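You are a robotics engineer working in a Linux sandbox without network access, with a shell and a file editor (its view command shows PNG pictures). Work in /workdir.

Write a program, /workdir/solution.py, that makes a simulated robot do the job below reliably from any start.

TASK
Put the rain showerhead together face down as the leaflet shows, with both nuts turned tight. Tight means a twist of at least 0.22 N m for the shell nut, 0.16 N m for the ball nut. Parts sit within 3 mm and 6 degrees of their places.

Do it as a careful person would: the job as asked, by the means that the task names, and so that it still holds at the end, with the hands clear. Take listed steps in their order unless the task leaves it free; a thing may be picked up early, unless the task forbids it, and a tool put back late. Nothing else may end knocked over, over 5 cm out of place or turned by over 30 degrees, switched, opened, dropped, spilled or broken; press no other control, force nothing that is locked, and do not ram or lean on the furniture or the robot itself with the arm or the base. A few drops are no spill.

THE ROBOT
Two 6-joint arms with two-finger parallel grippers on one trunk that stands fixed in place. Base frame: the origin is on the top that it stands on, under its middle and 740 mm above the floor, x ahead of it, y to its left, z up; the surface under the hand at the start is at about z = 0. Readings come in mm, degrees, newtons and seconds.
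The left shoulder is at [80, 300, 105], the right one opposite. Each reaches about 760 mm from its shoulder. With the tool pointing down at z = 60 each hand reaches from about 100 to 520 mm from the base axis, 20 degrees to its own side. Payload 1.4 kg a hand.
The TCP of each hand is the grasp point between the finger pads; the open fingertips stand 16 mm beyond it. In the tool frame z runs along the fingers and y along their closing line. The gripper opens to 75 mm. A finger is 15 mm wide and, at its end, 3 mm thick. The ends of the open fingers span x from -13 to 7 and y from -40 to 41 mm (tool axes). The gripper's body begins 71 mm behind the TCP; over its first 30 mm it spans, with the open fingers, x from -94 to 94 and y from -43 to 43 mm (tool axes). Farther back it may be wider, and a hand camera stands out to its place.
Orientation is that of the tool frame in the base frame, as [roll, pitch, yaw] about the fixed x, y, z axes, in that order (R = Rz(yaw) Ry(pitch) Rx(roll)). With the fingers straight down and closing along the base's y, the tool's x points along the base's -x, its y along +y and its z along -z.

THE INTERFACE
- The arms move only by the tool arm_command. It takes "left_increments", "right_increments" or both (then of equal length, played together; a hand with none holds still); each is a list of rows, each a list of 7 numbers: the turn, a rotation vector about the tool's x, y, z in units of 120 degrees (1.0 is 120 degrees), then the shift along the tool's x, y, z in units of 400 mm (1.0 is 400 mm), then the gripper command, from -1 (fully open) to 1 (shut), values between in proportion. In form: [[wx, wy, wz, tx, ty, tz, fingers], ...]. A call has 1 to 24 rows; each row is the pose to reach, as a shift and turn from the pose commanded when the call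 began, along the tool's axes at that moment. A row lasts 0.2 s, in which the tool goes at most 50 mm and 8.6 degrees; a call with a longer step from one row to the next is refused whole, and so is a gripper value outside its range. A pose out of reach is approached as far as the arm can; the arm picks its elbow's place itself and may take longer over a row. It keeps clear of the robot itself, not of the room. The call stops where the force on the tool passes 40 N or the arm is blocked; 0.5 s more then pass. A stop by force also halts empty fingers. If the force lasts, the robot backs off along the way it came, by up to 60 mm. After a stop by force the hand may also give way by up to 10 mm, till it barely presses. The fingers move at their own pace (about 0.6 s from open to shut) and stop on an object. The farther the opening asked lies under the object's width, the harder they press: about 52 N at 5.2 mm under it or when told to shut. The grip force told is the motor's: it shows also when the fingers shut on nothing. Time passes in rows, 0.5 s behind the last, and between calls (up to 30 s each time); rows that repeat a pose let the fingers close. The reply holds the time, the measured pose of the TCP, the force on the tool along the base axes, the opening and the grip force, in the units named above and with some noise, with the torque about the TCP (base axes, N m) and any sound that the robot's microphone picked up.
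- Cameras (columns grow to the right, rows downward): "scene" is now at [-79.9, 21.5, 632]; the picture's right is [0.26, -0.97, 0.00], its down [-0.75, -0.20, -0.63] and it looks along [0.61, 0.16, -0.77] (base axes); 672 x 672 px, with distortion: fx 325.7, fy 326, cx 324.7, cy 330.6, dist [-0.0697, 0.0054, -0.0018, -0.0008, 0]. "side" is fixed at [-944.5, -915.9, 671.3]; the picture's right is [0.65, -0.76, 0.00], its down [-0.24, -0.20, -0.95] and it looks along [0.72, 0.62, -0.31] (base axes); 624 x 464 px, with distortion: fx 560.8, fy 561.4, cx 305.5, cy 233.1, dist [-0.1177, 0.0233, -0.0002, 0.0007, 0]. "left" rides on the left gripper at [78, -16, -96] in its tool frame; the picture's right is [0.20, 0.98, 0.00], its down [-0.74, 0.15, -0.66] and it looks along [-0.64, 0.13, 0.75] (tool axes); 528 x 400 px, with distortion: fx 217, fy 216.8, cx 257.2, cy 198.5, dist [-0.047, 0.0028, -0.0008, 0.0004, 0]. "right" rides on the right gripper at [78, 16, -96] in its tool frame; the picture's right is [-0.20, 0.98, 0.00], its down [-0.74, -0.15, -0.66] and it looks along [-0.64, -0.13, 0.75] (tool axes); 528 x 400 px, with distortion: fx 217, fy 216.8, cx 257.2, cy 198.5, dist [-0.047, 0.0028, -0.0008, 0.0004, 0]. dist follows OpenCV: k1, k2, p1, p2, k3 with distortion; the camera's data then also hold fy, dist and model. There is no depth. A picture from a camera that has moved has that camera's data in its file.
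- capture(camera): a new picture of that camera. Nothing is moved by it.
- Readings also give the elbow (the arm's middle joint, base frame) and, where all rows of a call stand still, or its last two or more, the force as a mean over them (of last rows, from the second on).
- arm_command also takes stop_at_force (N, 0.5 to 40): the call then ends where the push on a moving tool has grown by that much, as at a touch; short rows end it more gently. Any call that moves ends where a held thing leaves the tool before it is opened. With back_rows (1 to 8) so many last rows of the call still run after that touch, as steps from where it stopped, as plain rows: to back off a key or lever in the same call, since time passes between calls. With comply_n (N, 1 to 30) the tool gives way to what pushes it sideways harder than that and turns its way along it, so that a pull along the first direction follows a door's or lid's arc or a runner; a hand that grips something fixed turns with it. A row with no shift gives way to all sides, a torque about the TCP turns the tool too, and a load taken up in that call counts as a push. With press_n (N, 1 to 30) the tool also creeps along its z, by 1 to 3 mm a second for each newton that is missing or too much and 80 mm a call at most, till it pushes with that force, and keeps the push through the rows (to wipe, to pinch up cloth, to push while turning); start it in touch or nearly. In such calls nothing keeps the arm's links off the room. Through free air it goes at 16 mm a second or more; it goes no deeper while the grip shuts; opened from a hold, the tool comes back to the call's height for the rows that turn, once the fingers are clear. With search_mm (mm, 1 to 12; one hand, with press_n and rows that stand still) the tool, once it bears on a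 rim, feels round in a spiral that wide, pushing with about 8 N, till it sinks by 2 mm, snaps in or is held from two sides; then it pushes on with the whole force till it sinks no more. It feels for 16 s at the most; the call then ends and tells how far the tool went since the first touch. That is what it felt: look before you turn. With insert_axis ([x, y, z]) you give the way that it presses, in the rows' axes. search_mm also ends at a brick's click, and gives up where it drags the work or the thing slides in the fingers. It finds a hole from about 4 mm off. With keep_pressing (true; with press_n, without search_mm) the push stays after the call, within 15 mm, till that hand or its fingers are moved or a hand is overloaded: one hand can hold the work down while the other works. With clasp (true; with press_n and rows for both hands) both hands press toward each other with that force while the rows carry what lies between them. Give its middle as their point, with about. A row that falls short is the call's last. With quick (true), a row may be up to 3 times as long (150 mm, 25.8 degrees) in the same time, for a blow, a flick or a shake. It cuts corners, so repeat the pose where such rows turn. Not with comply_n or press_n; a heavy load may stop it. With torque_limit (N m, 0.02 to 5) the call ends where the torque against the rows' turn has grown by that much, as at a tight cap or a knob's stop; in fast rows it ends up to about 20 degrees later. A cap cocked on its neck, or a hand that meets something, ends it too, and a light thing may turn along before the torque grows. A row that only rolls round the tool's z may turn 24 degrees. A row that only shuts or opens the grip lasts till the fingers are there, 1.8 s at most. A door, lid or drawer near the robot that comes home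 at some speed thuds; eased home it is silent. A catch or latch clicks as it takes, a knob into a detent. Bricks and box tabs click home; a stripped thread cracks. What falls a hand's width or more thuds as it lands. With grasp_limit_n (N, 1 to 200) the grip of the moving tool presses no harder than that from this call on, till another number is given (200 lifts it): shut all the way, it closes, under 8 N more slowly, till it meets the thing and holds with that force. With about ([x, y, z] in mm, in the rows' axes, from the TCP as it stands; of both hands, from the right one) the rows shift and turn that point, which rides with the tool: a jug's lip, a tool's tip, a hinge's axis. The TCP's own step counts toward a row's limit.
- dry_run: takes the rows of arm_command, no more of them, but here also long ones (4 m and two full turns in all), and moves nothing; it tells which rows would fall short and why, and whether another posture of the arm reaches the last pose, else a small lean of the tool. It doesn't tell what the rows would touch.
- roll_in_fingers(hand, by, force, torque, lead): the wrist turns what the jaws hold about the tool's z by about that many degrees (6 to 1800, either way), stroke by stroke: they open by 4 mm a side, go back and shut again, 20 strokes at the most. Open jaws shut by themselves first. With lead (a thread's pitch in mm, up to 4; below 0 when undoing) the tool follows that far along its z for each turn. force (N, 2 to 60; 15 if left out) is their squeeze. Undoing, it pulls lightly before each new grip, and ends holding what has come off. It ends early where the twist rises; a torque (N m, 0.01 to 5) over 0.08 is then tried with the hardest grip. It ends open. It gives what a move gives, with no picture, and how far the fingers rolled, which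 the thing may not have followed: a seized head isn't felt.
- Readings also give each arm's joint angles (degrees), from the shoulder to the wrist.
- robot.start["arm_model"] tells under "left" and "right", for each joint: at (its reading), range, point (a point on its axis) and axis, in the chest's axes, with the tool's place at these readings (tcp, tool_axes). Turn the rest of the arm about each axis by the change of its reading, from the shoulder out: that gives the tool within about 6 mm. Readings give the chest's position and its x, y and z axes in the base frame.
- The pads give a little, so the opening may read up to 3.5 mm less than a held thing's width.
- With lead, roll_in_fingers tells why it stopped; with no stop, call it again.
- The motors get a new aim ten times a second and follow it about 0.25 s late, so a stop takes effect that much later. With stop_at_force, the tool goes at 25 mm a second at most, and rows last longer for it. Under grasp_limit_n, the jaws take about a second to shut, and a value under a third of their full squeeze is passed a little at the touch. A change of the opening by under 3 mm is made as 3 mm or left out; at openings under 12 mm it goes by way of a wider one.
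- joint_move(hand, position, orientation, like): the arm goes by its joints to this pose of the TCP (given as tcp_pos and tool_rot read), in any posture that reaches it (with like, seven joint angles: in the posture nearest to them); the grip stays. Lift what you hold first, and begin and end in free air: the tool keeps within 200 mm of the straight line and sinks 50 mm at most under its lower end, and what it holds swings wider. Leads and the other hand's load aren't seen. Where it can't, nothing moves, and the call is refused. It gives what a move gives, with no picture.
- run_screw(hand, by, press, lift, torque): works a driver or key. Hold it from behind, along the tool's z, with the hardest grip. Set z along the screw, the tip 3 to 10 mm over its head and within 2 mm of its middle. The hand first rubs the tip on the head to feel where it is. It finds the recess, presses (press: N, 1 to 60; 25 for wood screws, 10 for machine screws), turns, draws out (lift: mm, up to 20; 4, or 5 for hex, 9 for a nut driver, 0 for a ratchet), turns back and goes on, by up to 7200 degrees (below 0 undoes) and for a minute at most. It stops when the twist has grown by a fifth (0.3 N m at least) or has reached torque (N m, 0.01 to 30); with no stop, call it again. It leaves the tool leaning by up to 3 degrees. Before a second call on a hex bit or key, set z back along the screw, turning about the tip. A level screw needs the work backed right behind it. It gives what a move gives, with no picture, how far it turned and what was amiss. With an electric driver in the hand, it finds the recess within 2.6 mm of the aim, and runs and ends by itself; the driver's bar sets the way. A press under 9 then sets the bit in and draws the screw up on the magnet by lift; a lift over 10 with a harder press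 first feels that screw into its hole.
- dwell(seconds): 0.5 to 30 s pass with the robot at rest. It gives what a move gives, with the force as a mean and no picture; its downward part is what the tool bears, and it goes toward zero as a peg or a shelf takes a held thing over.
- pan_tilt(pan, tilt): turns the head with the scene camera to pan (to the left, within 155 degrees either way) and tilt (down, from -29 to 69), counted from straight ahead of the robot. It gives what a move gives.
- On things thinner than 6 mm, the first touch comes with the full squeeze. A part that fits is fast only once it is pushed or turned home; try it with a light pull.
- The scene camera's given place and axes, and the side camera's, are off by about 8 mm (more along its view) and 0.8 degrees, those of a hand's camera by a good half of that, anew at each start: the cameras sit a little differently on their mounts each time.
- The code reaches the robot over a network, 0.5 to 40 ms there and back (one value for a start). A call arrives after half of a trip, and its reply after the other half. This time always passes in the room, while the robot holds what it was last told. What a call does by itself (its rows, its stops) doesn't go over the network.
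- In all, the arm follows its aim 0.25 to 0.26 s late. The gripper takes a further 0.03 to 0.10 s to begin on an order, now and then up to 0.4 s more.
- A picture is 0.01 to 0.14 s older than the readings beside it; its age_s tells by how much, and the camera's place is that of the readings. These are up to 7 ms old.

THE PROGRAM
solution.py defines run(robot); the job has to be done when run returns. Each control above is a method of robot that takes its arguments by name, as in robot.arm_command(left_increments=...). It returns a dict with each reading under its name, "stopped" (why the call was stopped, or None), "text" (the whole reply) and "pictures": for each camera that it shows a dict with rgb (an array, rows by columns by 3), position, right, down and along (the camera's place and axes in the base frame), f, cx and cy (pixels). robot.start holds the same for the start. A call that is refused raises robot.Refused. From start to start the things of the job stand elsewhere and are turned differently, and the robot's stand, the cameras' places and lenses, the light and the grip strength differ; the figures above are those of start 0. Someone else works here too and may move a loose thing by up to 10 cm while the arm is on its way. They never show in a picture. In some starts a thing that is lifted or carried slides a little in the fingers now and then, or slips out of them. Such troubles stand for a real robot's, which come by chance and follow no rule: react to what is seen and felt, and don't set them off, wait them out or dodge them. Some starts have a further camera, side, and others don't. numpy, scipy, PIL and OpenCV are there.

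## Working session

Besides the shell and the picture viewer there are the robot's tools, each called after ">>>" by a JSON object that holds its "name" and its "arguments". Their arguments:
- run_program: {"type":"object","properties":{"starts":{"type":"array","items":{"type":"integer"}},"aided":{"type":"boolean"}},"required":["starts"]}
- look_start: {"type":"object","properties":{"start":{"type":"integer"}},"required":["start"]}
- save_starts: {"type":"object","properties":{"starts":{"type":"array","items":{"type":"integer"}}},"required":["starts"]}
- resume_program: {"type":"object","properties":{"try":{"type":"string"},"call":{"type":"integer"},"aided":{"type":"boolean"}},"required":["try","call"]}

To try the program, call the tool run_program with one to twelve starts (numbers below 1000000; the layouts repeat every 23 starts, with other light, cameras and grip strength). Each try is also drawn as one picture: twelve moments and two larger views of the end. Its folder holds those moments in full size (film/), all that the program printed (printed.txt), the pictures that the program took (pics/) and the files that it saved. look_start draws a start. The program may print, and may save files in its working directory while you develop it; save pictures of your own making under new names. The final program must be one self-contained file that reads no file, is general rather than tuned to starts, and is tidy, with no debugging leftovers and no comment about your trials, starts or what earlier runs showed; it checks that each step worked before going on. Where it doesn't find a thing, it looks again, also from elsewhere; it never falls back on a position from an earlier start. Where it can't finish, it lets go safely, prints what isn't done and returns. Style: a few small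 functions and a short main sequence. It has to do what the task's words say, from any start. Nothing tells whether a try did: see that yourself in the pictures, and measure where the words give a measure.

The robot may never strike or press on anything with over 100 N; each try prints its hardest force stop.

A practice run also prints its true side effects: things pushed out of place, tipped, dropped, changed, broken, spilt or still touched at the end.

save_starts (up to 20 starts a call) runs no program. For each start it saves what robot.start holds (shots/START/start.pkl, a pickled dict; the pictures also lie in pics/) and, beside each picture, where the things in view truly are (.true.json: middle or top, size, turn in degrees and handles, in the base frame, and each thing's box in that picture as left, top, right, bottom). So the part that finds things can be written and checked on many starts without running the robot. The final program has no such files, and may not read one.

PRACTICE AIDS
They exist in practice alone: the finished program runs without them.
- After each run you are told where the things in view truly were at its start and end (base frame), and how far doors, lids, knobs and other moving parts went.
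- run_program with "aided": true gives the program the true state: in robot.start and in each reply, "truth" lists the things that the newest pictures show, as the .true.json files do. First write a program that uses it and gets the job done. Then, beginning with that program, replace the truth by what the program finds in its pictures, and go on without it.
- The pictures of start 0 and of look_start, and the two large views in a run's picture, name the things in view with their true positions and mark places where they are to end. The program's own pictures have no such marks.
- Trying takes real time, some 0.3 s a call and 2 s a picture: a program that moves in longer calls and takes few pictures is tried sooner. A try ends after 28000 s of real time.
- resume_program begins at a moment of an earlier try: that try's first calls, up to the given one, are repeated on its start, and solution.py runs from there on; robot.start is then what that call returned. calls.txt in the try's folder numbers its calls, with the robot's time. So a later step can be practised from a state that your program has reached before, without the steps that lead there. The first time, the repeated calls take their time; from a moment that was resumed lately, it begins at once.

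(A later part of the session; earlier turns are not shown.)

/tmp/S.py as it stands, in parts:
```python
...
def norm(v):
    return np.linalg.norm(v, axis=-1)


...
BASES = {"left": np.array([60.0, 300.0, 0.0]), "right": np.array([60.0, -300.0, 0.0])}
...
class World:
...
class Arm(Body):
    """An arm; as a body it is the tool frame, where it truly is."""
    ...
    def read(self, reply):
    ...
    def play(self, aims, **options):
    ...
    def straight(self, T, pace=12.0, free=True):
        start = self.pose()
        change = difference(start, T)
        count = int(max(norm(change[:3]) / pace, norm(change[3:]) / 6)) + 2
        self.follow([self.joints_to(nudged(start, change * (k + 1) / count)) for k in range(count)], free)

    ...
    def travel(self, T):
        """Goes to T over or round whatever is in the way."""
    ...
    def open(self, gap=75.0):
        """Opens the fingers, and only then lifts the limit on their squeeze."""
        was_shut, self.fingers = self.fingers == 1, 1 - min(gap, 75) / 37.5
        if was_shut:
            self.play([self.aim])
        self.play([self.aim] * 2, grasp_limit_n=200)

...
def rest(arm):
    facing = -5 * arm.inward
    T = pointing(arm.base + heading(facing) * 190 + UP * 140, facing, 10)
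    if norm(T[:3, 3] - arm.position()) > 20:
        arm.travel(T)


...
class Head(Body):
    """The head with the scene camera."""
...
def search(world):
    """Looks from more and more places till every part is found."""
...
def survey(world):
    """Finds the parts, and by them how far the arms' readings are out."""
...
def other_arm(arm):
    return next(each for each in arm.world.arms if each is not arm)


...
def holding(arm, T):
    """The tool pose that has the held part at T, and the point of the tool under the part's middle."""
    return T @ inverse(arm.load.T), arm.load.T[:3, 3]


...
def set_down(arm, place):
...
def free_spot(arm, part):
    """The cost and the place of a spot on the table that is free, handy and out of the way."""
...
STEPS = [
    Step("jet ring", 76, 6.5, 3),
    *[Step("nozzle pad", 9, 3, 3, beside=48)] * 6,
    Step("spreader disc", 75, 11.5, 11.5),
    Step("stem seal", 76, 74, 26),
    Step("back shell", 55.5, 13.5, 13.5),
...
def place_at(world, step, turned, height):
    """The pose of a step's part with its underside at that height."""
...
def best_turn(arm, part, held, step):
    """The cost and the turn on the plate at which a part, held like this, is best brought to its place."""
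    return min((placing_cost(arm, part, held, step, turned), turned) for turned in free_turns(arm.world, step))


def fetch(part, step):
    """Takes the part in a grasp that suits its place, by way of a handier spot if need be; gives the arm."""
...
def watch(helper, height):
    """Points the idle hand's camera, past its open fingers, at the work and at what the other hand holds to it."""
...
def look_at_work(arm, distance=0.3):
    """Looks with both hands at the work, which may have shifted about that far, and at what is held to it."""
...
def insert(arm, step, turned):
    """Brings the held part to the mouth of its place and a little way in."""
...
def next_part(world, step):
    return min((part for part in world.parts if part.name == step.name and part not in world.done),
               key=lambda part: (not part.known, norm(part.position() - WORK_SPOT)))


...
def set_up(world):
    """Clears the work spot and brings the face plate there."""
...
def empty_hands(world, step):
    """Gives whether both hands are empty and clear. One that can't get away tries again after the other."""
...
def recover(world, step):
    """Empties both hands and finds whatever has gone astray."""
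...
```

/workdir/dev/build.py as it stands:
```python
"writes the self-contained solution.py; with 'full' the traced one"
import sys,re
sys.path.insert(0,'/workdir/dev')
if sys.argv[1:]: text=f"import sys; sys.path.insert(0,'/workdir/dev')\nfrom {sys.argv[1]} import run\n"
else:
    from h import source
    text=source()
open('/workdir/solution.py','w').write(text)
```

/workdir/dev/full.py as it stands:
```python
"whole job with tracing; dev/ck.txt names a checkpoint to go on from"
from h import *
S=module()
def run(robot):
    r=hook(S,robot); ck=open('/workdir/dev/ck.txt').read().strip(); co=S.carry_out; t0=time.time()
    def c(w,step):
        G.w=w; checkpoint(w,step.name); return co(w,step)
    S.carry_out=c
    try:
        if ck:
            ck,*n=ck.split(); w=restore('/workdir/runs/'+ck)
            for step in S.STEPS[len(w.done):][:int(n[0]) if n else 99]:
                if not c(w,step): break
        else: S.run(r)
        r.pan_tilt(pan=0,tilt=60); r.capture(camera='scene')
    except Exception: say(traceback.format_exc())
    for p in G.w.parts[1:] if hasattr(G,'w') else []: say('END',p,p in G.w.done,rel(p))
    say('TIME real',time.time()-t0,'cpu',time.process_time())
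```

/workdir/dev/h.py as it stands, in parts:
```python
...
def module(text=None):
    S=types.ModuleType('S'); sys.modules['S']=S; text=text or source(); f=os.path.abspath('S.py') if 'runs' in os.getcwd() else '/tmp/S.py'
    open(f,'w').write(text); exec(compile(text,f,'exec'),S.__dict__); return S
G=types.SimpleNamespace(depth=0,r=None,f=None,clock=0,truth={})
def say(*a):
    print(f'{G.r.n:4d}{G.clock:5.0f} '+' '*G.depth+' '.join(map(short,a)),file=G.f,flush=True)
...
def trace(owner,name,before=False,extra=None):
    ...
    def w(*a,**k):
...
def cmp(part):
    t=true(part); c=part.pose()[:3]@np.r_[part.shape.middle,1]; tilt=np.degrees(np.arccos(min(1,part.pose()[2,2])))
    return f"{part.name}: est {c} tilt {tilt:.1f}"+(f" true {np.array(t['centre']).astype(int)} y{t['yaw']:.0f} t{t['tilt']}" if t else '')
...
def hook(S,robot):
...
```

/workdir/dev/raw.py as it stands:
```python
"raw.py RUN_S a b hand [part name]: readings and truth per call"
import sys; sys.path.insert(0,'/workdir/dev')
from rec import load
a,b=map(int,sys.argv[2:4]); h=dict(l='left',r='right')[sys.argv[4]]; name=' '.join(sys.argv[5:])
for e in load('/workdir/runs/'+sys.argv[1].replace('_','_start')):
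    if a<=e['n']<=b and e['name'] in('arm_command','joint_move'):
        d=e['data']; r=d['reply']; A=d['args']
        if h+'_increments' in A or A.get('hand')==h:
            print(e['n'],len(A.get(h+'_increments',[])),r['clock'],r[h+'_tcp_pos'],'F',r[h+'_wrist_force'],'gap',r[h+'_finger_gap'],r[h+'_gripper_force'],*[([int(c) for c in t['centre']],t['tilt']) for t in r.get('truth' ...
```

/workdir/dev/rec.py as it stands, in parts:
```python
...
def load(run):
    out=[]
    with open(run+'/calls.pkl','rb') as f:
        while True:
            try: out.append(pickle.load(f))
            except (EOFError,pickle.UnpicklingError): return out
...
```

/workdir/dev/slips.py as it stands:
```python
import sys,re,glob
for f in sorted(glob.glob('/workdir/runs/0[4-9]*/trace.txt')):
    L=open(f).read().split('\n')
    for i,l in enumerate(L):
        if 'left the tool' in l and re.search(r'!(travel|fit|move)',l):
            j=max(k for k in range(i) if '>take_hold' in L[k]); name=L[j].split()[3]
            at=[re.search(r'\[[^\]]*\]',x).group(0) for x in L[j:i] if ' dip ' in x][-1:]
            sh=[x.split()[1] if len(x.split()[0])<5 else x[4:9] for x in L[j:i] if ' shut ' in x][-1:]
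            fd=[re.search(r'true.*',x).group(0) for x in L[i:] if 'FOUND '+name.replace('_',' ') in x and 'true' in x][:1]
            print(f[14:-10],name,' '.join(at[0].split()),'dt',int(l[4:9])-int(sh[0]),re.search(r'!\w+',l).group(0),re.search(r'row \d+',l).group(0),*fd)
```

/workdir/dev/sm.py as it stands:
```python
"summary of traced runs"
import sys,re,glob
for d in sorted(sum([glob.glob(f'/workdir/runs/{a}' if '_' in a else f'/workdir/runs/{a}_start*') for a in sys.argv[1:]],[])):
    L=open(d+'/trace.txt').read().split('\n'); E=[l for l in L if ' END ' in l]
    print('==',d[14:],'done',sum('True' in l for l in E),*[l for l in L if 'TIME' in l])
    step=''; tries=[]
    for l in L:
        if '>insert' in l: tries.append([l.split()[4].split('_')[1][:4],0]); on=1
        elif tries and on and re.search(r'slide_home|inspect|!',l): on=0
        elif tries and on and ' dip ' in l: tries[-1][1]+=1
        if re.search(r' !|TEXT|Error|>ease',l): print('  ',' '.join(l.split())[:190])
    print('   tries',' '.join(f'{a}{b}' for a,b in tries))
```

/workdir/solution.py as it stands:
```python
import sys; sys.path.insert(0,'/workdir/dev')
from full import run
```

View /workdir/m1.png

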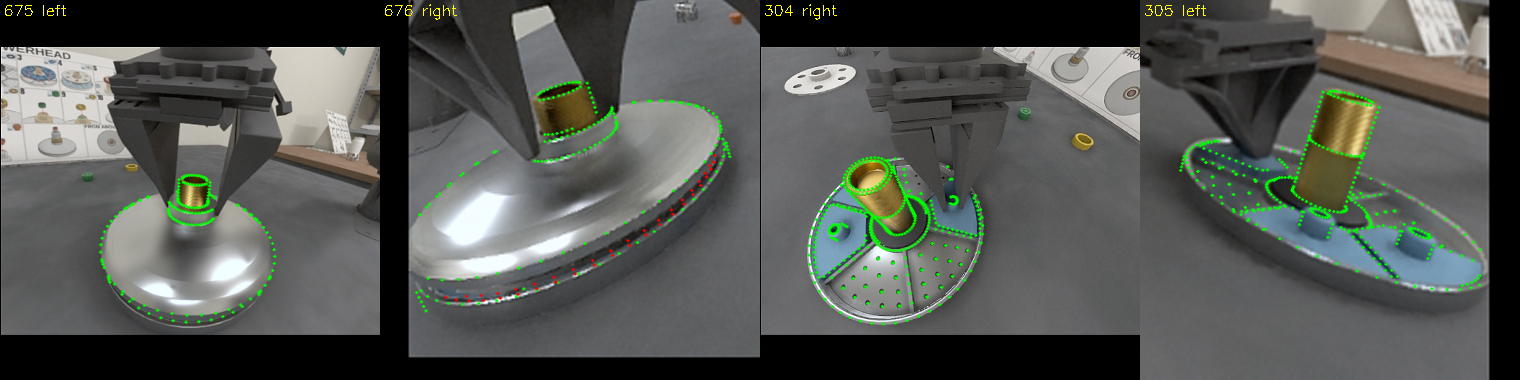

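```bash
cd /workdir/dev && python - <<'E'
from rec import load
for e in load('/workdir/runs/054_start84'):
    if e['n'] in (674,677,678,679,683) and e['name'] in('arm_command','joint_move'):
        r=e['data']['reply']; print(e['n'],r['left_tool_rot'],r['left_joint angles'],r['left_moment'],[l for l in r['text'].split('\n') if 'sound' in l or 'heard' in l])
        print('   ',*[f"{t['name'][-4:]}{[int(c) for c in t['centre']]}y{t['yaw']:.0f}t{t['tilt']}" for t in r['truth'] if abs(t['centre'][0]-228)<70 and abs(t['centre'][1])<70])
        if e['n']==678: 
            import numpy as np; print(np.round(np.array(e['data']['args']['left_increments'])*[120,120,120,400,400,400,1],1))
E
grep -h "press L\|press R" ../runs/05[234]*/trace.txt | grep "back shell" | sed 's/  */ /g' | cut -c1-190 | awk '{for(i=1;i<=NF;i++) if($i=="=") {printf "%s:%s ", $(i-1), $(i+1)}}'; echo
```

```text
674 [-177.9, 23.6, 126.4] [60.9, 4.2, 0.0, 114.7, 37.4, 90.9, 6.7] [0.07, 0.06, -0.09] []
    late[225, -2, 38]y-23t0  pad[185, -31, 13]y-143t0  pad[219, 47, 13]y97t0  pad[270, -22, 13]y-22t0  pad[180, 18, 13]y156t0  pad[231, -51, 13]y-82t0  pad[264, 27, 13]y37t0 ring[225, -3, 7]y66t0 disc[226, -2, 19]y-144t0 seal[225, -3, 30]y140t0 hell[225, -2, 39]y-43t1
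677 [-177.9, 24.3, 127.2] [60.9, 4.3, 0.0, 116.7, 34.7, 91.3, 7.4] [0.11, 0.23, -0.1] []
    late[225, -2, 38]y-23t0  pad[185, -31, 13]y-143t0  pad[219, 47, 13]y97t0  pad[270, -22, 13]y-22t0  pad[180, 18, 13]y156t0  pad[231, -51, 13]y-82t0  pad[264, 27, 13]y37t0 ring[225, -3, 7]y66t0 disc[226, -2, 19]y-144t0 seal[225, -3, 30]y140t0 hell[226, -3, 32]y-42t0
678 [-177.7, 25.8, 127.9] [60.8, 4.7, 0.0, 116.4, 33.0, 91.5, 7.8] [-0.12, 0.01, 0.01] []
    late[231, -9, 38]y-21t0  pad[192, -40, 13]y-141t0  pad[223, 41, 13]y99t0  pad[277, -26, 13]y-19t0  pad[184, 9, 13]y158t0  pad[239, -58, 13]y-79t0  pad[268, 22, 13]y39t0 ring[231, -9, 7]y69t0 disc[231, -8, 19]y-141t0 seal[230, -9, 30]y143t0 hell[230, -8, 32]y-37t0
[[-0.   1.1  0.1  4.7  0.3  1.2  1. ]
 [-0.1  2.2  0.2  9.3  0.7  2.4  1. ]
 [-0.1  3.3  0.4 14.   1.   3.5  1. ]
 [-0.2  4.5  0.5 18.6  1.3  4.4  1. ]
 [-0.2  5.6  0.6 23.3  1.7  5.3  1. ]
 [-0.2  5.6  0.6 23.3  1.7  5.3  1. ]]
679 [-177.6, 25.9, 128.0] [60.7, 4.7, 0.0, 116.4, 32.9, 91.4, 7.9] [-0.01, 0.01, 0.01] []
    late[231, -9, 38]y-21t0  pad[192, -40, 13]y-141t0  pad[223, 41, 13]y99t0  pad[277, -26, 13]y-19t0  pad[184, 9, 13]y158t0  pad[239, -58, 13]y-79t0  pad[268, 22, 13]y39t0 ring[231, -9, 7]y69t0 disc[231, -8, 19]y-141t0 seal[230, -9, 30]y143t0 hell[230, -8, 32]y-37t0
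683 [-177.7, 25.4, 128.3] [60.1, 2.7, 0.0, 95.2, 56.7, 91.3, 7.5] [-0.11, -0.03, 0.02] []
    late[231, -9, 38]y-21t0  pad[192, -40, 13]y-141t0  pad[223, 41, 13]y99t0  pad[276, -26, 13]y-19t0  pad[184, 10, 13]y158t0  pad[239, -58, 13]y-79t0  pad[268, 22, 13]y39t0 ring[231, -9, 7]y69t0 disc[231, -8, 19]y-142t0 seal[230, -9, 30]y143t0 hell[231, -8, 133]y-37t0
7:0.64 7:0.10 7:-0.03 7:0.90 7:0.55 6:-0.49 7:0.42 7:0.67 7:0.44 7:-0.19 7:-0.26 7:0.49 7:0.87 7:0.53 7:0.12 7:0.23 7:0.71 7:0.88 7:1.36 7:0.85 7:-0.17 7:0.83 7:0.53 7:0.67 7:0.05 7:0.00 7:0.04 7:-0.58 7:0.50 7:0.44 
```

```bash
cd /workdir/dev && ./T 054_86 776 800 210 | grep -v "travel\|watch\|look S" | head -20; ./T 054_88 925 955 210 | grep -v "travel\|watch\|look S" | head -20; ./T 054_87 128 175 200 | grep -v "look\|load" | head -24;  ./T 054_1001 322 340 200 | head -24
```

```text
 776 915 look R faplat:0.48/1 bashel:0.80/1 shnut:0.77/0 baseat:0.68/0 bajoin:0.54/1
 780 920 dip L [233. 1.7 125. ] [7. -0.3 38.4] 6 = -4.46 [1] [-4.4 -0.6 -0.3] [-2.4 3.7 -0.9] ball joint: est [233.2 -0.4 100.8] tilt 0.8 true [231 0 102] y-116 t1
 781 920 look L faplat:0.78/4 bashel:0.68/1 shnut:0.78/0 baseat:0.71/1
 781 920 load 0.74/0/54 [-0.1 0. -0. -0.1 0.1 -0. ]
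 782 920 look R faplat:0.43/4 bashel:0.78/1 shnut:0.73/0 baseat:0.55/1 bajoin:0.43/0
 782 920 >slide_home L ball_joint 0
 784 923 press L [232.6 1.9 121.1] [7. -0.2 38.5] 7 = -1.58 [2] [-0.8 0. -0.3] ball joint: est [233.1 -0.8 100.5] tilt 0.5 true [231 0 101] y-116 t1
 786 925 >inspect L ball_joint ball_joint
 788 927 look L faplat:0.64/7 #bashel:0.43/26 #shnut:0.30/12 #baseat:0.49/6/c0.4
 789 927 look R faplat:0.48/12 bashel:0.82/3 shnut:0.78/1 baseat:0.62/0
 789 927 find_in_place ball_joint ball_joint [0] (3.09,-1.80,2.22) TRUE r 1.0 z [82.0, 121.0] y-116 t0 plate [232.0, 0.0] y178
 789 927 !fit Trouble('the ball joint does not sit right')
 789 927 >recover . ball_joint

 926 1155 look R faplat:0.71/1 bashel:0.59/4 shnut:0.79/0 #fllimi:0.74/5/c0.0
 926 1155 load 0.82/0/64 [-0.1 -0.2 0.2 -0.2 0. -1.9]
 927 1155 look L faplat:0.72/1 bashel:0.86/1 shnut:0.80/1 #fllimi:0.62/51/c0.5 baseat:0.80/1
 931 1161 dip R [223.9 5.2 98.8] [-0.3 -0.1 19.1] 6 = -4.47 [1] [-4.5 0.7 -0.3] [-2.3 -4.3 2.1] ball seat: est [226.7 9.5 80.4] tilt 0.9 true [224 5 81] y78 t2
 932 1161 look R faplat:0.79/1 bashel:0.61/4 shnut:0.79/0 fllimi:0.59/1/c0.6
 932 1161 load 0.81/0/53 [0.2 0. 0. -0.2 0.4 -0.2]
 933 1161 look L faplat:0.58/0 bashel:0.86/2 shnut:0.72/1 baseat:0.74/4
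 933 1161 >slide_home R ball_seat 100
 935 1164 press R [224.2 5.6 94.4] [-0.2 -0.1 18.7] 7 = -0.54 [2] [-0.1 -0.2 1.1] ball seat: est [225.4 9.7 80.7] tilt 0.9 true [224 6 81] y78 t1
 937 1166 >inspect R ball_seat ball_seat
 939 1167 look R faplat:0.58/11 bashel:0.42/16 #shnut:0.34/1 fllimi:0.56/2/c0.5
 940 1167 look L faplat:0.59/10 bashel:0.85/7 shnut:0.76/1
 940 1167 find_in_place ball_seat ball_seat [0] (5.20,-1.65,0.78) TRUE r 2.2 z [76.0, 86.0] y78 t0 plate [226.0, 6.0] y-74
 940 1167 !fit Trouble('the ball seat does not sit right')
 940 1167 >recover . ball_seat
 954 1183 look R faplat:0.77/2 bashel:0.82/3 shnut:0.70/1
 955 1183 look L faplat:0.53/3 bashel:0.85/1 shnut:0.76/1 #fllimi:0.34/17/c0.0
 955 1183 find_in_place ball_seat ball_seat [0] (1.27,-0.32,0.95) TRUE r 2.2 z [76.0, 86.0] y78 t0 plate [226.0, 6.0] y-74
 955 1183 >search .

 128 154 dip L [387. 436.6 19.5] [1.2 0. 16. ] = 0.76 [1] [0.8 0.2 -0. ] [-3.5 -0.9 0.6] 
 129 157 shut L 8 [1] 44.60 5.60
 129 157 take_hold = L [10]
 134 166 travel L [227.4 2.2 111.7] [3] [1.5 1.3 2.2]
 136 168 travel R [295.2 -220.2 128.3] [2] [1.8 -1.3 0.6]
 136 168 watch R 76 [2] [-25.1 -299.2 158.9]
 138 168 >insert L jet_ring 320
 147 178 dip L [227.9 1.4 95.9] [3.4 -0.2 19.7] 9 = -3.36 [1] [-3.4 0.2 -0.5] [-0.9 5.5 1.1] jet ring: est [228.3 -0.4 76.8] tilt 1.0 true [228 1 79] y140 t1
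 149 180 press L [227.9 1.4 95.9] [3.4 -0.2 19.7] 6 = -6.52 [2] [-7.2 -0.1 -0.7] jet ring: est [227.9 0.2 72.9] tilt 1.3 true [227 1 77] y140 t3
 151 180 >slide_home L jet_ring 320
 155 185 TEXT left hand out of reach, approached as far as the arm can: row 6 (row 6: the arm would meet the other arm; short by 3.0 mm and 4.0 degrees)
 156 186 !slide_home Trouble('the left arm stopped: out of reach')
 156 186 >recover . jet_ring
 159 189 travel R [249.3 -316.6 140. ] [2] [-0.5 0.6 1.6]
 160 192 >set_down L [302.8 170.9 0. ]
 161 196 travel L [311.8 167.6 37. ] [1] [-1.4 -2. -2.4]
 164 199 dip L [311.8 167.6 12. ] [7.9 -1. 13.1] 2 = 4.03 [1] [4.4 0.4 -1.6] [-5. 2.4 5.6] jet ring: est [303.7 168.5 8.2] tilt 1.6 true [308 169 6] y-178 t1
 170 206 travel L [249.3 316.6 140. ] [2] [0. -1.2 1.1]
 170 206 >search .
 170 206 >fit jet_ring jet_ring
 171 206 choose_grasp jet_ring (15,25,0,35,-10) . = (8.65,-27.92,15,L) [1]
 171 206 >take_hold jet_ring (8.65,-27.92,15,L)
 173 209 travel L [306.6 169. 52.2] [2] [0.1 0.2 -1.8]

 322 340 look R
 322 340 look R nopad:0.91/1
 324 342 look R nopad:0.84/0
 328 347 dip R [433.1 -315. 26.6] [2.1 0. 16. ] = 1.29 [1] [1.3 -1.3 -0.2] [-2.7 0.1 1.4] 
 329 349 shut R 6 [1] 12.00 6.60
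 329 349 take_hold = R [12]
 331 351 load 0.85/2/63 [-0.3 0.5 0.2 0.3 0.2 1.9]
 333 360 travel R [273.4 -23.7 58.1] [2] [1.1 -1.5 -0.8]
 335 363 travel L [385.9 137.9 99.4] [2] [0.1 0.6 0.6]
 335 363 watch L 9 [2] [118.1 254.1 132.5]
 336 363 look R faplat:0.73/3 jering:0.70/1 nopad:0.84/1 nopad:0.80/0 nopad:0.87/1
 336 363 load 0.51/6/62 0.54/4/62 0.73/4/27 [-2.2 1.2 2.4 8.8 17.6 0.2]
 337 363 look L faplat:0.79/2 jering:0.74/0 nopad:0.73/2 nopad:0.78/1 nopad:0.79/1 nopad:0.80/1 nopad:0.76/2 #nopad:0.42/6
 337 363 >insert R nozzle_pad 0
 337 363 !insert Trouble('the nozzle pad has turned in the fingers')
 337 363 >recover . nozzle_pad
 340 367 travel L [249.3 316.6 140. ] [2] [-2.6 -1.9 2.8]
```

```bash
cd /workdir/dev && python slips.py | tail -4; cat > slips2.py <<'E'
"real slips: path length and time from the grip to the stop"
import sys,re,glob,numpy as np
from rec import load
from scipy.spatial.transform import Rotation as Ro
for f in sorted(glob.glob('/workdir/runs/0[4-9]*/trace.txt')):
    L=open(f).read().split('\n'); E=None
    for i,l in enumerate(L):
        if 'left the tool' in l and 'TEXT' in l:
            n=int(l[:4]); row=int(re.search(r'row (\d+)',l).group(1)); hand=re.search(r'\((\w+) hand',l).group(1)
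            j=max(k for k in range(i) if ' shut ' in L[k]); n0=int(L[j][:4]); name=[x for x in L[:i] if '>take_hold' in x][-1].split('>take_hold')[1].split()[0]
            E=E or {e['n']:e for e in load(f[:-10]) if e['name'] in('arm_command','joint_move')}
            p0=np.array(E[n0]['data']['reply'][hand+'_tcp_pos']); path=0; p=p0
            for k in range(n0+1,n+1):
                if k in E:
                    q=np.array(E[k]['data']['reply'][hand+'_tcp_pos']); path+=np.linalg.norm(q-p); p=q
            r=E[n]['data']['reply']; nth=sum(' shut ' in x for x in L[:i])
            print(f[14:-10],name,'pick',nth,'row',row,'of',len(E[n]['data']['args'].get(hand+'_increments',[])),'dt %.1f'%(r['clock']-E[n0]['data']['reply']['clock']),'dist %.0f path %.0f dz %.0f'%(np.linalg.norm(p-p0),path,p[2]-p0[2]),'to plate %.0f of %.0f'%(np.hypot(p[0]-230,p[1]),np.hypot(p0[0]-230,p0[1])))
E
python slips2.py | head -40
```

```text
054_start1002 back_shell [549.8 721.6 39.7] dt 5 !travel row 6 true [545 724  17] y144 t0
054_start1002 shell_nut [226.7 344.7 20.4] dt 3 !fit row 4 true [227 346   5] y39 t0
054_start82 face_plate [417.4 239.9 72.8] dt 3 !move row 4 true [412 246  38] y-14 t0
054_start88 flow_limiter [372.1 -73.9 22.4] dt 8 !travel row 21 true [274 -99   6] y-46 t180Traceback (most recent call last):
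  File "/workdir/dev/slips2.py", line 10, in <module>
    j=max(k for k in range(i) if ' shut ' in L[k]); n0=int(L[j][:4]); name=[x for x in L[:i] if '>take_hold' in x][-1].split('>take_hold')[1].split()[0]
                                                                           ~~~~~~~~~~~~~~~~~~~~~~~~~~~~~~~~~~~~~~~^^^^
IndexError: list index out of range
```

```bash
cd /workdir/dev && sed -i "s#runs/0\[4-9\]\*/trace.txt'))#runs/04[4-9]*/trace.txt')+glob.glob('/workdir/runs/0[5-9]*/trace.txt'))#" slips2.py && python slips2.py 2>&1 | head -40
```

```text
044_start13 spreader_disc pick 9 row 1 of 14 dt 2.7 dist 31 path 32 dz 31 to plate 509 of 510
044_start13 shell_nut pick 14 row 4 of 4 dt 2.2 dist 35 path 35 dz 35 to plate 348 of 347
045_start8 stem_seal pick 12 row 4 of 4 dt 2.0 dist 27 path 27 dz 27 to plate 257 of 258
046_start22 jet_ring pick 5 row 10 of 10 dt 36.0 dist 281 path 396 dz 31 to plate 6 of 280
046_start22 jet_ring pick 6 row 8 of 10 dt 35.8 dist 342 path 482 dz 29 to plate 10 of 341
046_start3 ball_joint pick 25 row 4 of 4 dt 2.2 dist 28 path 28 dz 28 to plate 445 of 446
047_start26 jet_ring pick 4 row 10 of 10 dt 30.6 dist 179 path 306 dz 23 to plate 7 of 172
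047_start26 flow_limiter pick 24 row 15 of 17 dt 9.8 dist 357 path 474 dz 93 to plate 13 of 338
047_start45 back_shell pick 14 row 8 of 17 dt 3.7 dist 72 path 72 dz 70 to plate 465 of 478
048_start42 spreader_disc pick 12 row 5 of 18 dt 8.3 dist 298 path 381 dz 85 to plate 299 of 477
048_start51 shell_nut pick 14 row 4 of 4 dt 2.7 dist 35 path 35 dz 34 to plate 227 of 232
049_start4 spreader_disc pick 2 row 1 of 23 dt 2.7 dist 33 path 33 dz 32 to plate 149 of 148
052_start26 flow_limiter pick 23 row 11 of 17 dt 8.7 dist 360 path 456 dz 90 to plate 57 of 339
052_start66 spreader_disc pick 12 row 11 of 15 dt 4.9 dist 97 path 99 dz 90 to plate 440 of 476
053_start74 spreader_disc pick 11 row 6 of 13 dt 3.9 dist 73 path 77 dz 69 to plate 313 of 305
053_start78 face_plate pick 3 row 4 of 4 dt 2.1 dist 30 path 30 dz 30 to plate 148 of 149
054_start1002 back_shell pick 12 row 6 of 13 dt 4.1 dist 48 path 48 dz 46 to plate 778 of 790
054_start1002 shell_nut pick 15 row 4 of 4 dt 2.0 dist 30 path 30 dz 30 to plate 349 of 348
054_start80 jet_ring pick 4 row 10 of 10 dt 30.3 dist 473 path 656 dz 18 to plate 8 of 481
054_start82 face_plate pick 2 row 4 of 4 dt 2.3 dist 29 path 29 dz 29 to plate 307 of 307
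054_start88 flow_limiter pick 26 row 21 of 21 dt 6.8 dist 189 path 207 dz 96 to plate 5 of 164
```

```bash
cd /workdir/dev && X=zzz ./T 054_80 126 215 200 | grep -v "travel\|watch\|look S" | head -56; python raw.py 054_80 140 160 r jet ring | cut -c1-160
```

```text
 126 151 poise R [323.3 -472.8 20.4] [1.2 0. 16. ] 6 0.80 [1] [7.7 0.6 -0.4]
 127 153 dip R [323.3 -472.8 19.9] [1.2 0. 16. ] = -0.35 [1] [-0.4 0.3 -0.2] [-3. 2.9 0.2] 
 128 156 shut R 8 [1] 44.20 6.90
 128 156 take_hold = R [8]
 130 157 load 0.88/3/120 [0.3 -0.4 -0.3 -0.8 -0.4 0. ]
 136 167 look R faplat:0.87/1
 136 167 load 0.81/2/120 [0.2 -0.2 -0.2 -0.1 -0. -0.1]
 137 167 look L faplat:0.66/1 jering:0.79/3
 137 167 >insert R jet_ring 60
 138 169 poise R [228.1 -3.4 95.3] [2.3 -0.1 19.1] 4 3 [1] [5.2 1.1 0.1]
 139 169 look R faplat:0.82/1
 139 169 load 0.78/3/120 [0.1 -0.1 -0.1 -0. -0.1 0.1]
 140 169 look L faplat:0.66/3 jering:0.80/2
 145 175 poise R [227.9 -3.9 95.1] [2.3 -0.1 19.1] 4 0.25 [5] [5. -0.2 -0. ]
 146 177 dip R [227.9 -3.9 95.1] [2.3 -0.1 19.1] 9 = -8.81 [1] [-8.9 0.7 0. ] [-2.5 -3.8 -0.1] jet ring: est [228.7 -1.6 71.4] tilt 1.9 true [228 -3 73] y109 t11
 147 177 look R faplat:0.74/0
 147 177 load 0.51/3/106 #0.39/3/106 0.72/2/85 [-0.8 0.6 3. -6.7 -8.9 -0.5]
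 148 177 look L faplat:0.67/0 jering:0.53/17
 149 179 poise R [228.8 -1.4 94.6] [0.6 -0.4 18.5] 4 3 [1] [5.4 1.4 -0.7]
 150 179 look R faplat:0.83/2
 150 179 load 0.69/4/125 0.76/3/125 0.75/2/125 [-0.1 0.1 0.3 0.3 0.7 -0. ]
 151 179 look L faplat:0.68/2 jering:0.83/4
 153 182 poise R [229.1 -0.9 93.9] [1.1 -0.3 17.8] 4 0.25 [2] [6.4 0.2 0. ]
 154 183 dip R [229.1 -0.9 93.9] [1.1 -0.3 17.8] 9 = -6.06 [1] [-5.9 1. -0.3] [-2.5 -3.2 1.2] jet ring: est [229.5 -0.8 74.2] tilt 2.1 true [229 -1 74] y105 t16
 155 183 look R faplat:0.78/3
 155 183 load #0.42/28/108 #0.40/7/108 0.56/13/83 [0. 0. 0. 0. 0. 0.]
 156 183 look L faplat:0.65/0 #jering:0.30/2/c0.7
 156 183 >slide_home R jet_ring 60
 157 186 TEXT stopped in row 10 (right hand): the held thing left the tool; the commanded pose is now the measured one
 158 187 !slide_home Trouble('the right arm stopped: stopped in row 10 (right hand): the held thing left the tool; the commanded pose is now the measured one')
 158 187 >recover . jet_ring
 162 194 >set_down R [300.5 -166.7 0. ]
 164 198 load #0.12/0/120 #0.19/5/120 #0.20/23/111 [0. 0. 0. 0. 0. 0.]
 165 200 poise R [300.9 -166.7 17.8] [1.1 -0.3 17.7] 6 5 [1] [6. 0.5 -0.1]
 166 201 dip R [300.9 -166.7 17.8] [1.1 -0.3 17.7] 2 = -0.38 [1] [-0.4 0.4 0. ] [-5.4 -1.9 3.2] jet ring: est [300.7 -166.5 3.8] tilt 0.3 true [302 -168 57] y63 t16
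 170 205 look R jering:0.79/5
 172 208 >search .
 172 208 >fit jet_ring jet_ring
 173 208 choose_grasp jet_ring (15,25,0,35,-10) . = (8.43,28.45,15,R) [1]
 173 208 >take_hold jet_ring (8.43,28.45,15,R)
 177 211 look R nopad:0.84/0 bajoin:0.64/1 faplat:0.82/4 shnut:0.90/0
 177 211 look R jering:0.81/0
 178 214 poise R [305.8 -165.6 20.5] [1.2 0. 16. ] 6 5 [1] [5.6 0.7 -0. ]
 179 214 look R jering:0.81/0
 179 214 poise R [306.3 -165.2 20.2] [1.2 0. 16. ] 6 0.80 [0] [6.1 -0. -0.2]
 180 215 dip R [306.3 -165.2 19.7] [1.2 0. 16. ] = -0.77 [1] [-0.8 -0.3 -0.4] [-3.8 -2.6 0.2] 
 181 218 shut R 8 [1] 42.60 9.70
 181 218 take_hold = R [8]
 183 220 load 0.85/2/117 [0.3 -0.5 0. -0.3 -0.7 -0.2]
 189 227 look R faplat:0.86/1
 189 227 load 0.80/2/118 [0.2 -0.2 -0.2 -0.1 -0.1 -0. ]
 190 227 look L faplat:0.66/0 jering:0.75/4
 190 227 >insert R jet_ring 60
 191 229 poise R [229.2 -2.3 94. ] [1. -0. 18.] 4 3 [1] [2.8 -0.3 -0.3]
 192 229 look R faplat:0.81/1
 192 229 load 0.75/4/117 [0.1 -0.1 -0.1 -0.1 -0.2 0.1]
141 3 170.5 [230.3, -8.8, 100.0] F [-0.9, -0.4, -2.2] gap 44.2 7.0 ([228, -2, 85], 0)
142 3 171.7 [229.7, -10.4, 99.8] F [-0.4, -2.2, -2.8] gap 44.2 7.4 ([228, -4, 85], 1)
143 3 172.8 [230.0, -10.2, 99.8] F [-0.3, -1.0, -0.3] gap 44.2 7.1 ([228, -3, 85], 1)
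144 3 174.0 [230.8, -9.3, 99.8] F [0.1, 0.5, -2.2] gap 44.2 7.3 ([229, -3, 85], 1)
145 3 175.1 [230.5, -9.8, 99.7] F [-0.6, -0.6, -1.9] gap 44.2 7.4 ([228, -3, 85], 1)
146 5 177.2 [230.6, -9.6, 86.0] F [-2.5, -3.8, -0.1] gap 47.1 11.3 ([228, -3, 73], 11)
149 5 179.0 [232.0, -7.0, 101.0] F [-2.5, -7.8, -3.4] gap 47.1 11.8 ([229, -2, 86], 0)
152 3 180.4 [231.2, -7.9, 101.4] F [0.3, 0.9, 0.1] gap 47.1 11.9 ([228, -3, 86], 0)
153 3 181.5 [231.3, -6.0, 101.0] F [0.7, -1.0, -1.2] gap 47.1 11.8 ([228, -1, 86], 0)
154 5 183.1 [232.0, -6.1, 88.8] F [-2.5, -3.2, 1.2] gap 46.8 11.0 ([229, -1, 74], 16)
157 10 186.2 [229.3, -8.4, 35.5] F [0.4, -0.7, 0.7] gap 42.1 5.4 ([229, -1, 74], 14)
158 0 187.4 [229.3, -8.6, 35.6] F [-0.3, 1.4, 0.9] gap 41.9 9.7 ([229, -1, 74], 14)
```

```bash
cd /workdir/dev && cat bias.py bias2.py tilt.py | head -70; python sm.py 048 052 053 054 | grep tries | tr ' ' '\n' | sort | uniq -c | tr '\n' ' '
```

```text
"replays a run and logs the held part's estimated offset from its place after each look. usage: bias.py RUN_startS"
from replay import *
run='/workdir/runs/'+sys.argv[1]; S=module(open(run+'/S.py').read()); r=Replay(run); S.print=lambda *a:0; out=[]
init=S.Picture.__init__
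def pi(s,d): init(s,d); s.n=d['n']
S.Picture.__init__=pi; law=S.look_at_work
def l(arm,d=.3):
    f=sys._getframe(1); fn=f.f_code.co_name
    if fn=='insert' and d==.7 and 'jet' in arm.load.name: dump(S,r,run,'dipped',(arm,))
    law(arm,d)
    if fn in('insert','slide_home'):
        v=f.f_locals; p=arm.load; st=v['step']; h=p.seen_from(p.world.plate)[0][2,3]; P=S.place_at(p.world,st,v['turned'],h); x=S.unit(arm.pose()[:3,0]*[1,1,0]); y=S.unit(arm.pose()[:3,1]*[1,1,0])
        o=(p.pose()-P)[:3,3]; t=[t for t in r.truth if t['name']==p.name]; t=min(t,key=lambda t:S.norm(t['centre']-p.position())) if t else {}
        out.append(dict(run=sys.argv[1],n=r.n,name=p.name,fn=fn,d=d,hand=arm.hand,x=o@x,y=o@y,depth=st.mouth-h,tilt=S.tilt(p.pose()),true=t,lean=180-S.tilt(arm.pose()),sq=arm.squeeze,felt=v.get('felt'),att=v.get('attempt'),twist=S.wrap(S.bearing(-x)-S.bearing(p.position()-arm.base))))
S.look_at_work=l
try: S.run(r)
except End: pass
pickle.dump(out,open(f'/workdir/dumps/bias_{sys.argv[1]}.pkl','wb'))
"estimated minus true offset of the held part from the plate's axis, at the look before a dip"
from h import *
from rec import load
S=module(); O=[]
for f in sum([glob.glob(f'/workdir/dumps/bias_{a}*') for a in sys.argv[1:]],[]):
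    o=pickle.load(open(f,'rb')); L=load('/workdir/runs/'+f.split('bias_')[1][:-4]); R={}; last=None
    for e in L:
        r=e['data'].get('reply') if isinstance(e['data'],dict) else None
        if r:
            last=r if 'clock' in r else last; R[e['n']]=(last,r.get('truth'))
    for k in o:
        rd,T=R[k['n']]; pl=[t for t in T if t['name']=='face plate']; st=next(s for s in S.STEPS if s.name==k['name'])
        if not(pl and k['true']) or st.beside or k['fn']!='insert' or k['d']==.7 or k['true']['tilt']>5: continue
        M=S.Rotation.from_euler('xyz',rd[k['hand']+'_tool_rot'],degrees=True).as_matrix(); d=np.subtract(k['true']['centre'],next((t for t in T if t['name']==st.host),pl[0])['centre'])
        k['e']=np.array([k['x']-d@S.unit(M[:,0]*[1,1,0]),(k['y']-d@S.unit(M[:,1]*[1,1,0]))*(1 if k['hand']=='left' else -1),st.mouth-k['depth']+S.SHAPES[k['name']].height/2-k['true']['centre'][2]]); O.append(k)
np.set_printoptions(precision=2)
for name in S.SHAPES:
    for lo,hi in((-20,20),(20,50)):
        E=np.array([k['e'] for k in O if k['name']==name and lo<k['lean']<hi])
        if len(E): print(f'{name:15s}',lo,len(E),'mean',E.mean(0),'sd',E.std(0))
"true pose of a named part and the lean of the tool, per call"
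import sys; sys.path.insert(0,'/workdir/dev')
from h import *
from rec import load
a,b=map(int,sys.argv[2:4]); out=[]
for e in load('/workdir/runs/'+sys.argv[1].replace('_','_start')):
    if a<=e['n']<=b and e['name']=='arm_command':
        d=e['data']; h=[k for k in d['args'] if 'incr' in k][0][:-11]; r=d['reply']
        T=[t for t in r['truth'] if sys.argv[4] in t['name']]
        if T and r[h+'_gripper_force']>2:
            t=min(T,key=lambda t:np.linalg.norm(np.subtract(t['centre'],r[h+'_tcp_pos'])))
            out.append(f"{e['n']}:z{t['centre'][2]:.0f} t{t['tilt']} l{r[h+'_tool_rot'][1]:.0f} F{r[h+'_gripper_force']:.0f}")
print(*out,sep=' | ')
    136       38 disc1       1 disc2      38 join1       1 join2      39 limi1       1 limi3      78 nut1       1 pad0     240 pad1       2 pad2       1 pad5      28 ring1      12 ring2       2 ring3       1 ring4      38 seal1       1 seal2      37 seat1       2 seat2      39 shel1       1 shel2      35 stra1       4 stra2      44 tries 
```

```bash
cd /workdir/dev && cat > jets.py <<'E'
"jet ring dips: gap and force before/after, true offset before, tilt after"
import sys,re,glob,numpy as np
from rec import load
from scipy.spatial.transform import Rotation as Ro
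for f in sorted(sum([glob.glob(f'/workdir/runs/{a}_*/trace.txt') for a in sys.argv[1:]],[])):
    L=open(f).read().split('\n'); E=None; on=0
    for i,l in enumerate(L):
        if '>insert' in l: on='jet' in l; k=0
        elif re.search('>slide|>set_down|>take|!',l): on=0
        elif on and ' dip ' in l:
            n=int(l[:4]); hand='left' if ' dip L' in l else 'right'; k+=1
            E=E or {e['n']:e['data']['reply'] for e in load(f[:-10]) if e['name'] in('arm_command','joint_move')}
            a=E[max(m for m in E if m<n)]; b=E[n]; T=lambda r,s:([t for t in r['truth'] if t['name']==s]+[dict(centre=[0,0,0],tilt=-1)])[0]
            M=Ro.from_euler('xyz',a[hand+'_tool_rot'],degrees=True).as_matrix(); u=lambda v:v*[1,1,0]/np.linalg.norm(v[:2])
            d=np.subtract(T(a,'jet ring')['centre'],T(a,'face plate')['centre']); m=np.subtract(b[hand+'_tcp_pos'],a[hand+'_tcp_pos']); mp=np.subtract(T(b,'face plate')['centre'],T(a,'face plate')['centre'])
            print(f"{f[14:-10]:14s}{hand[0]}{k} lean{180-np.degrees(np.arccos(M[2,2])):3.0f} gap {a[hand+'_finger_gap']:.1f}>{b[hand+'_finger_gap']:.1f} F{a[hand+'_gripper_force']:4.1f}>{b[hand+'_gripper_force']:4.1f} off {d@u(M[:,0]):4.1f} {d@u(M[:,1]):4.1f} move {m@u(M[:,0]):4.1f} {m@u(M[:,1]):4.1f} {m[2]:5.1f} z{T(b,'jet ring')['centre'][2]:.0f} t{T(a,'jet ring')['tilt']}>{T(b,'jet ring')['tilt']}")
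E
python jets.py 052 053 054 | head -60
```

```text
052_start26   r1 lean 17 gap 44.4>47.2 F 5.9>11.1 off  0.0  0.0 move  0.2  0.3 -12.3 z71 t0>0
052_start42   l1 lean 37 gap 44.5>45.6 F 5.3>12.6 off -0.9 -0.4 move  0.0 -0.1 -11.2 z73 t1>1
052_start64   l1 lean 16 gap 44.6>45.0 F 5.8> 7.3 off  0.5  1.3 move  0.5  0.0  -9.0 z78 t1>8
052_start64   l2 lean  5 gap 47.2>47.2 F10.9>10.7 off -0.4  0.9 move  0.6 -0.1 -14.8 z71 t1>0
052_start65   l1 lean 37 gap 44.2>45.9 F 6.0>26.8 off -1.3  0.5 move  0.1 -0.4 -13.9 z72 t1>1
052_start66   l1 lean 14 gap 42.4>44.5 F11.5>16.3 off  0.0  0.0 move  0.0 -0.6  -9.2 z78 t0>4
052_start66   l2 lean  8 gap 47.2>47.2 F11.8>12.3 off  0.0  0.0 move  0.4 -0.2 -11.8 z71 t2>1
052_start67   l1 lean 12 gap 45.3>46.6 F 5.1>11.3 off -0.3 -1.4 move  0.2  0.4 -10.9 z72 t0>3
052_start68   r1 lean 14 gap 44.1>44.9 F 5.0> 9.9 off  0.9 -0.4 move -0.2  0.3 -10.9 z74 t1>2
052_start69   l1 lean 40 gap 44.8>44.8 F 6.4> 5.5 off  0.0  0.0 move -0.4 -0.8  -7.8 z79 t1>2
052_start69   l2 lean 41 gap 44.8>47.2 F 5.7>13.6 off  0.0  0.0 move  0.1 -0.0 -15.8 z71 t1>5
052_start70   l1 lean 18 gap 43.4>46.9 F 9.9>12.1 off  0.0  0.0 move -0.4 -0.1 -12.7 z75 t0>5
052_start71   r1 lean 13 gap 43.6>43.6 F 7.8> 7.6 off  0.5  0.9 move  0.1  0.3  -7.0 z80 t0>4
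052_start71   r2 lean 10 gap 43.6>46.0 F 8.5>11.9 off  2.2 -0.1 move  0.6 -0.2 -11.0 z77 t1>22
052_start71   r1 lean 13 gap 44.9>44.7 F 5.6> 5.2 off  1.4  0.4 move  0.3 -0.4  -7.2 z79 t1>3
052_start72   r1 lean 16 gap 43.6>47.3 F 6.7> 9.0 off -0.2  1.4 move -0.1 -0.0 -13.3 z71 t1>2
053_start73   r1 lean 25 gap 43.9>43.6 F 7.7> 6.4 off -0.8  0.5 move -0.1 -0.7  -5.4 z79 t1>1
053_start73   r2 lean 26 gap 43.9>46.5 F 6.8> 8.6 off -1.4 -0.3 move  0.6 -0.5 -11.8 z72 t1>2
053_start74   l1 lean 13 gap 44.2>46.2 F 6.7> 8.8 off  0.9  0.4 move -0.1 -0.2 -10.9 z73 t1>12
053_start74   l2 lean  2 gap 46.8>46.8 F11.5>11.2 off  0.0  0.0 move -0.1 -0.6 -14.6 z71 t1>3
053_start75   l1 lean 15 gap 43.7>46.7 F 7.3>12.1 off  0.0  0.0 move  0.2 -0.4 -17.7 z71 t0>1
053_start76   l1 lean 22 gap 43.9>44.2 F 7.2> 8.5 off  0.5 -0.9 move -0.3 -0.1  -8.1 z79 t0>3
053_start76   l2 lean 12 gap 47.3>47.3 F10.9>10.4 off -1.4  0.4 move  0.3 -0.4 -13.1 z71 t2>2
053_start77   l1 lean 37 gap 41.4>47.0 F11.4> 8.5 off  0.0  0.0 move -0.7 -1.2 -15.0 z74 t1>4
053_start78   r1 lean 16 gap 42.9>47.2 F 9.6>11.3 off  0.0  0.0 move  0.6 -0.1 -13.5 z71 t1>2
053_start79   r1 lean 14 gap 44.6>44.6 F 6.4> 5.8 off  0.0  0.0 move  0.3  0.1  -5.2 z79 t1>5
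053_start79   r2 lean  5 gap 44.6>46.9 F 6.3>11.7 off  0.3 -1.4 move -0.1  0.7 -14.5 z70 t1>7
054_start1001 l1 lean 36 gap 42.6>46.4 F 8.5> 8.2 off  0.0  0.0 move -0.2 -0.2 -11.4 z73 t1>2
054_start1002 r1 lean 13 gap 44.7>45.8 F 5.5>12.2 off  0.0  0.0 move -0.2 -0.4 -13.1 z73 t0>10
054_start1002 r2 lean  2 gap 46.8>46.8 F 9.5> 8.7 off  0.0  0.0 move  0.3  0.2 -13.7 z72 t1>1
054_start80   r1 lean 14 gap 44.2>47.1 F 7.4>11.3 off  0.0  0.0 move -0.2 -0.0 -13.7 z73 t1>11
054_start80   r2 lean  2 gap 47.1>46.8 F11.8>11.0 off  0.8  1.9 move -0.2 -0.7 -12.2 z74 t0>16
054_start80   r1 lean 13 gap 42.6>46.5 F10.2>11.3 off -0.5  1.3 move  0.1 -0.5 -11.5 z71 t0>2
054_start81   l1 lean 36 gap 44.5>45.9 F 5.9>12.5 off -0.9 -0.5 move  0.1  0.5 -14.8 z72 t1>1
054_start82   r1 lean 14 gap 44.8>44.8 F 5.3> 6.1 off  1.3  0.5 move  0.0 -0.4  -9.5 z77 t1>4
054_start83   l1 lean 12 gap 44.8>46.8 F 6.9>12.8 off  0.0  0.0 move -0.3 -0.0 -15.1 z71 t1>6
054_start84   l1 lean 15 gap 44.0>44.3 F 8.0> 9.4 off  1.4 -0.3 move -0.1 -0.3  -7.4 z78 t1>8
054_start84   l2 lean  7 gap 46.9>46.9 F 7.3> 7.0 off -0.8 -0.6 move  0.8 -0.2 -14.9 z70 t1>1
054_start85   l1 lean 14 gap 44.5>45.0 F 5.4> 8.9 off  0.4 -0.9 move  0.1 -0.2  -9.5 z78 t0>5
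054_start86   l1 lean 19 gap 44.5>46.7 F 6.6>11.0 off  0.0  0.0 move  0.2 -0.3 -17.6 z70 t0>1
054_start87   l1 lean 17 gap 44.6>44.6 F 5.5> 5.0 off -0.9 -0.4 move -0.3 -0.3  -8.7 z79 t0>1
054_start87   l1 lean 16 gap 44.6>46.8 F 5.0> 9.8 off  0.4 -0.9 move  0.5  0.2 -12.8 z72 t0>2
054_start88   l1 lean 37 gap 42.9>46.4 F 9.1>12.6 off -0.9 -0.4 move  0.4 -0.5 -14.3 z70 t1>2
```

```bash
cd /workdir/dev
cat > jetx.py <<'E'
"practice: jet ring insertions with several grips"
from h import *
S=module(); globals().update({k:v for k,v in vars(S).items() if k[0]!='_' and k!='run'})
def run(robot):
    r=hook(S,robot); w=G.w=World(); w.head=Head(w,r); w.arms=[Arm(w,r,h) for h in BASES]; seed=int(os.getcwd().split('start')[-1].split('/')[-1]); step=STEPS[0]
    for k in range(3):
        try:
            if k: S.recover(w,step)
            if w.table is None: S.survey(w)
            set_up(w); break
        except Trouble: pass
    shut=S.Arm.shut; M={}
    def sh(a,f):
        if M.get('gap') and f==8: a.open(M['gap']); a.play([a.aim]); say('shut',a,M['gap'],'[1]',a.gap,a.squeeze)
        else: shut(a,M.get('force',f) if f==8 else f)
    S.Arm.shut=sh; cl=S.check_load
    def ck(a):
        if a.load.name=='jet ring': a.load.squash=.0058*max(2.2*(48-a.gap)-1.3,0)
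        cl(a)
    S.check_load=ck; cg=S.choose_grasp
    S.choose_grasp=lambda p,leans,later: cg(p,M.get('leans',leans),later)
    modes=[dict(gap=46.4),dict(gap=45.6),dict(leans=(35,25)),dict(force=3)]; part=next_part(w,step); bad=False
    for k in range(12):
        M.clear(); M.update(modes[(k+seed)%4])
        try:
            if bad: S.recover(w,step); set_up(w)
            bad=True; say('MODE',str(M)); arm=S.fetch(part,step); turned=best_turn(arm,part,part.T,step)[1]
            arm.travel(holding(arm,place_at(w,step,turned,91))[0]); S.watch(other_arm(arm),76); S.look_at_work(arm,1)
            S.insert(arm,step,turned); arm.straight(holding(arm,place_at(w,step,turned,17.5))[0],8,free=False); S.look_at_work(arm,1.5)
            say('RESULT',str(M),cmp(part),arm.gap)
            arm.straight(holding(arm,place_at(w,step,turned,92))[0],8,free=False); S.look_at_work(arm,2); rest(other_arm(arm))
            S.set_down(arm,free_spot(arm,part)[1]); bad=False
        except Trouble as e: say('TROUBLE',str(M),str(e))
        except Exception: say(traceback.format_exc())
    S.empty_hands(w,step)
E
grep -n "full\|import\|argv" fake.py | head
```

```text
2:import sys; sys.path.insert(0,'/workdir/dev')
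3:from h import *
4:from lays import layout
5:import full; S=full.S; globals().update({k:v for k,v in vars(S).items() if k[0]!='_'})
6:s=int(sys.argv[1]); P=float(sys.argv[2]) if sys.argv[2:] else 0; rng=np.random.default_rng(s); ST={t.name:t for t in STEPS}
65:os.makedirs(f'/tmp/fake/{s}',exist_ok=True); os.chdir(f'/tmp/fake/{s}'); full.run(F)
```

```bash
cd /workdir/dev && sed -i "5s/import full;/full=__import__(os.environ.get('PROG','full'));/" fake.py && cd .. && PROG=jetx python dev/fake.py 3 2>&1 | tail -5 | cut -c1-200; grep "MODE\|RESULT\|TROUBLE\|Error" /tmp/fake/3/trace.txt | cut -c1-150 | head -12; python dev/build.py jetx
```

```text
3 done 0  590  524 travel R [ 249.3 -316.6  140. ] = None [2] [ 0.1  0.5 -0. ]
  99   84 MODE {'force': 3}
 133  112 RESULT {'force': 3} jet ring: est [230.    0.8  21.5] tilt 0.0 true [230   1  21] y138 t0 47
 147  125 MODE {'gap': 46.4}
 174  149 RESULT {'gap': 46.4} jet ring: est [230.1   0.6  21.6] tilt 0.1 true [230   1  22] y158 t0 47
 187  161 MODE {'gap': 45.6}
 213  184 RESULT {'gap': 45.6} jet ring: est [230.1   0.5  21.6] tilt 0.1 true [230   1  22] y157 t0 47
 226  196 MODE {'leans': (35, 25)}
 252  219 RESULT {'leans': (35, 25)} jet ring: est [231.4  -0.3  21.6] tilt 0.1 true [231   0  22] y156 t0 47
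 266  232 MODE {'force': 3}
 292  255 RESULT {'force': 3} jet ring: est [230.1   0.6  21.6] tilt 0.0 true [230   1  22] y155 t0 47
 306  268 MODE {'gap': 46.4}
 332  291 RESULT {'gap': 46.4} jet ring: est [230.1   0.6  21.6] tilt 0.1 true [230   1  22] y154 t0 47
```

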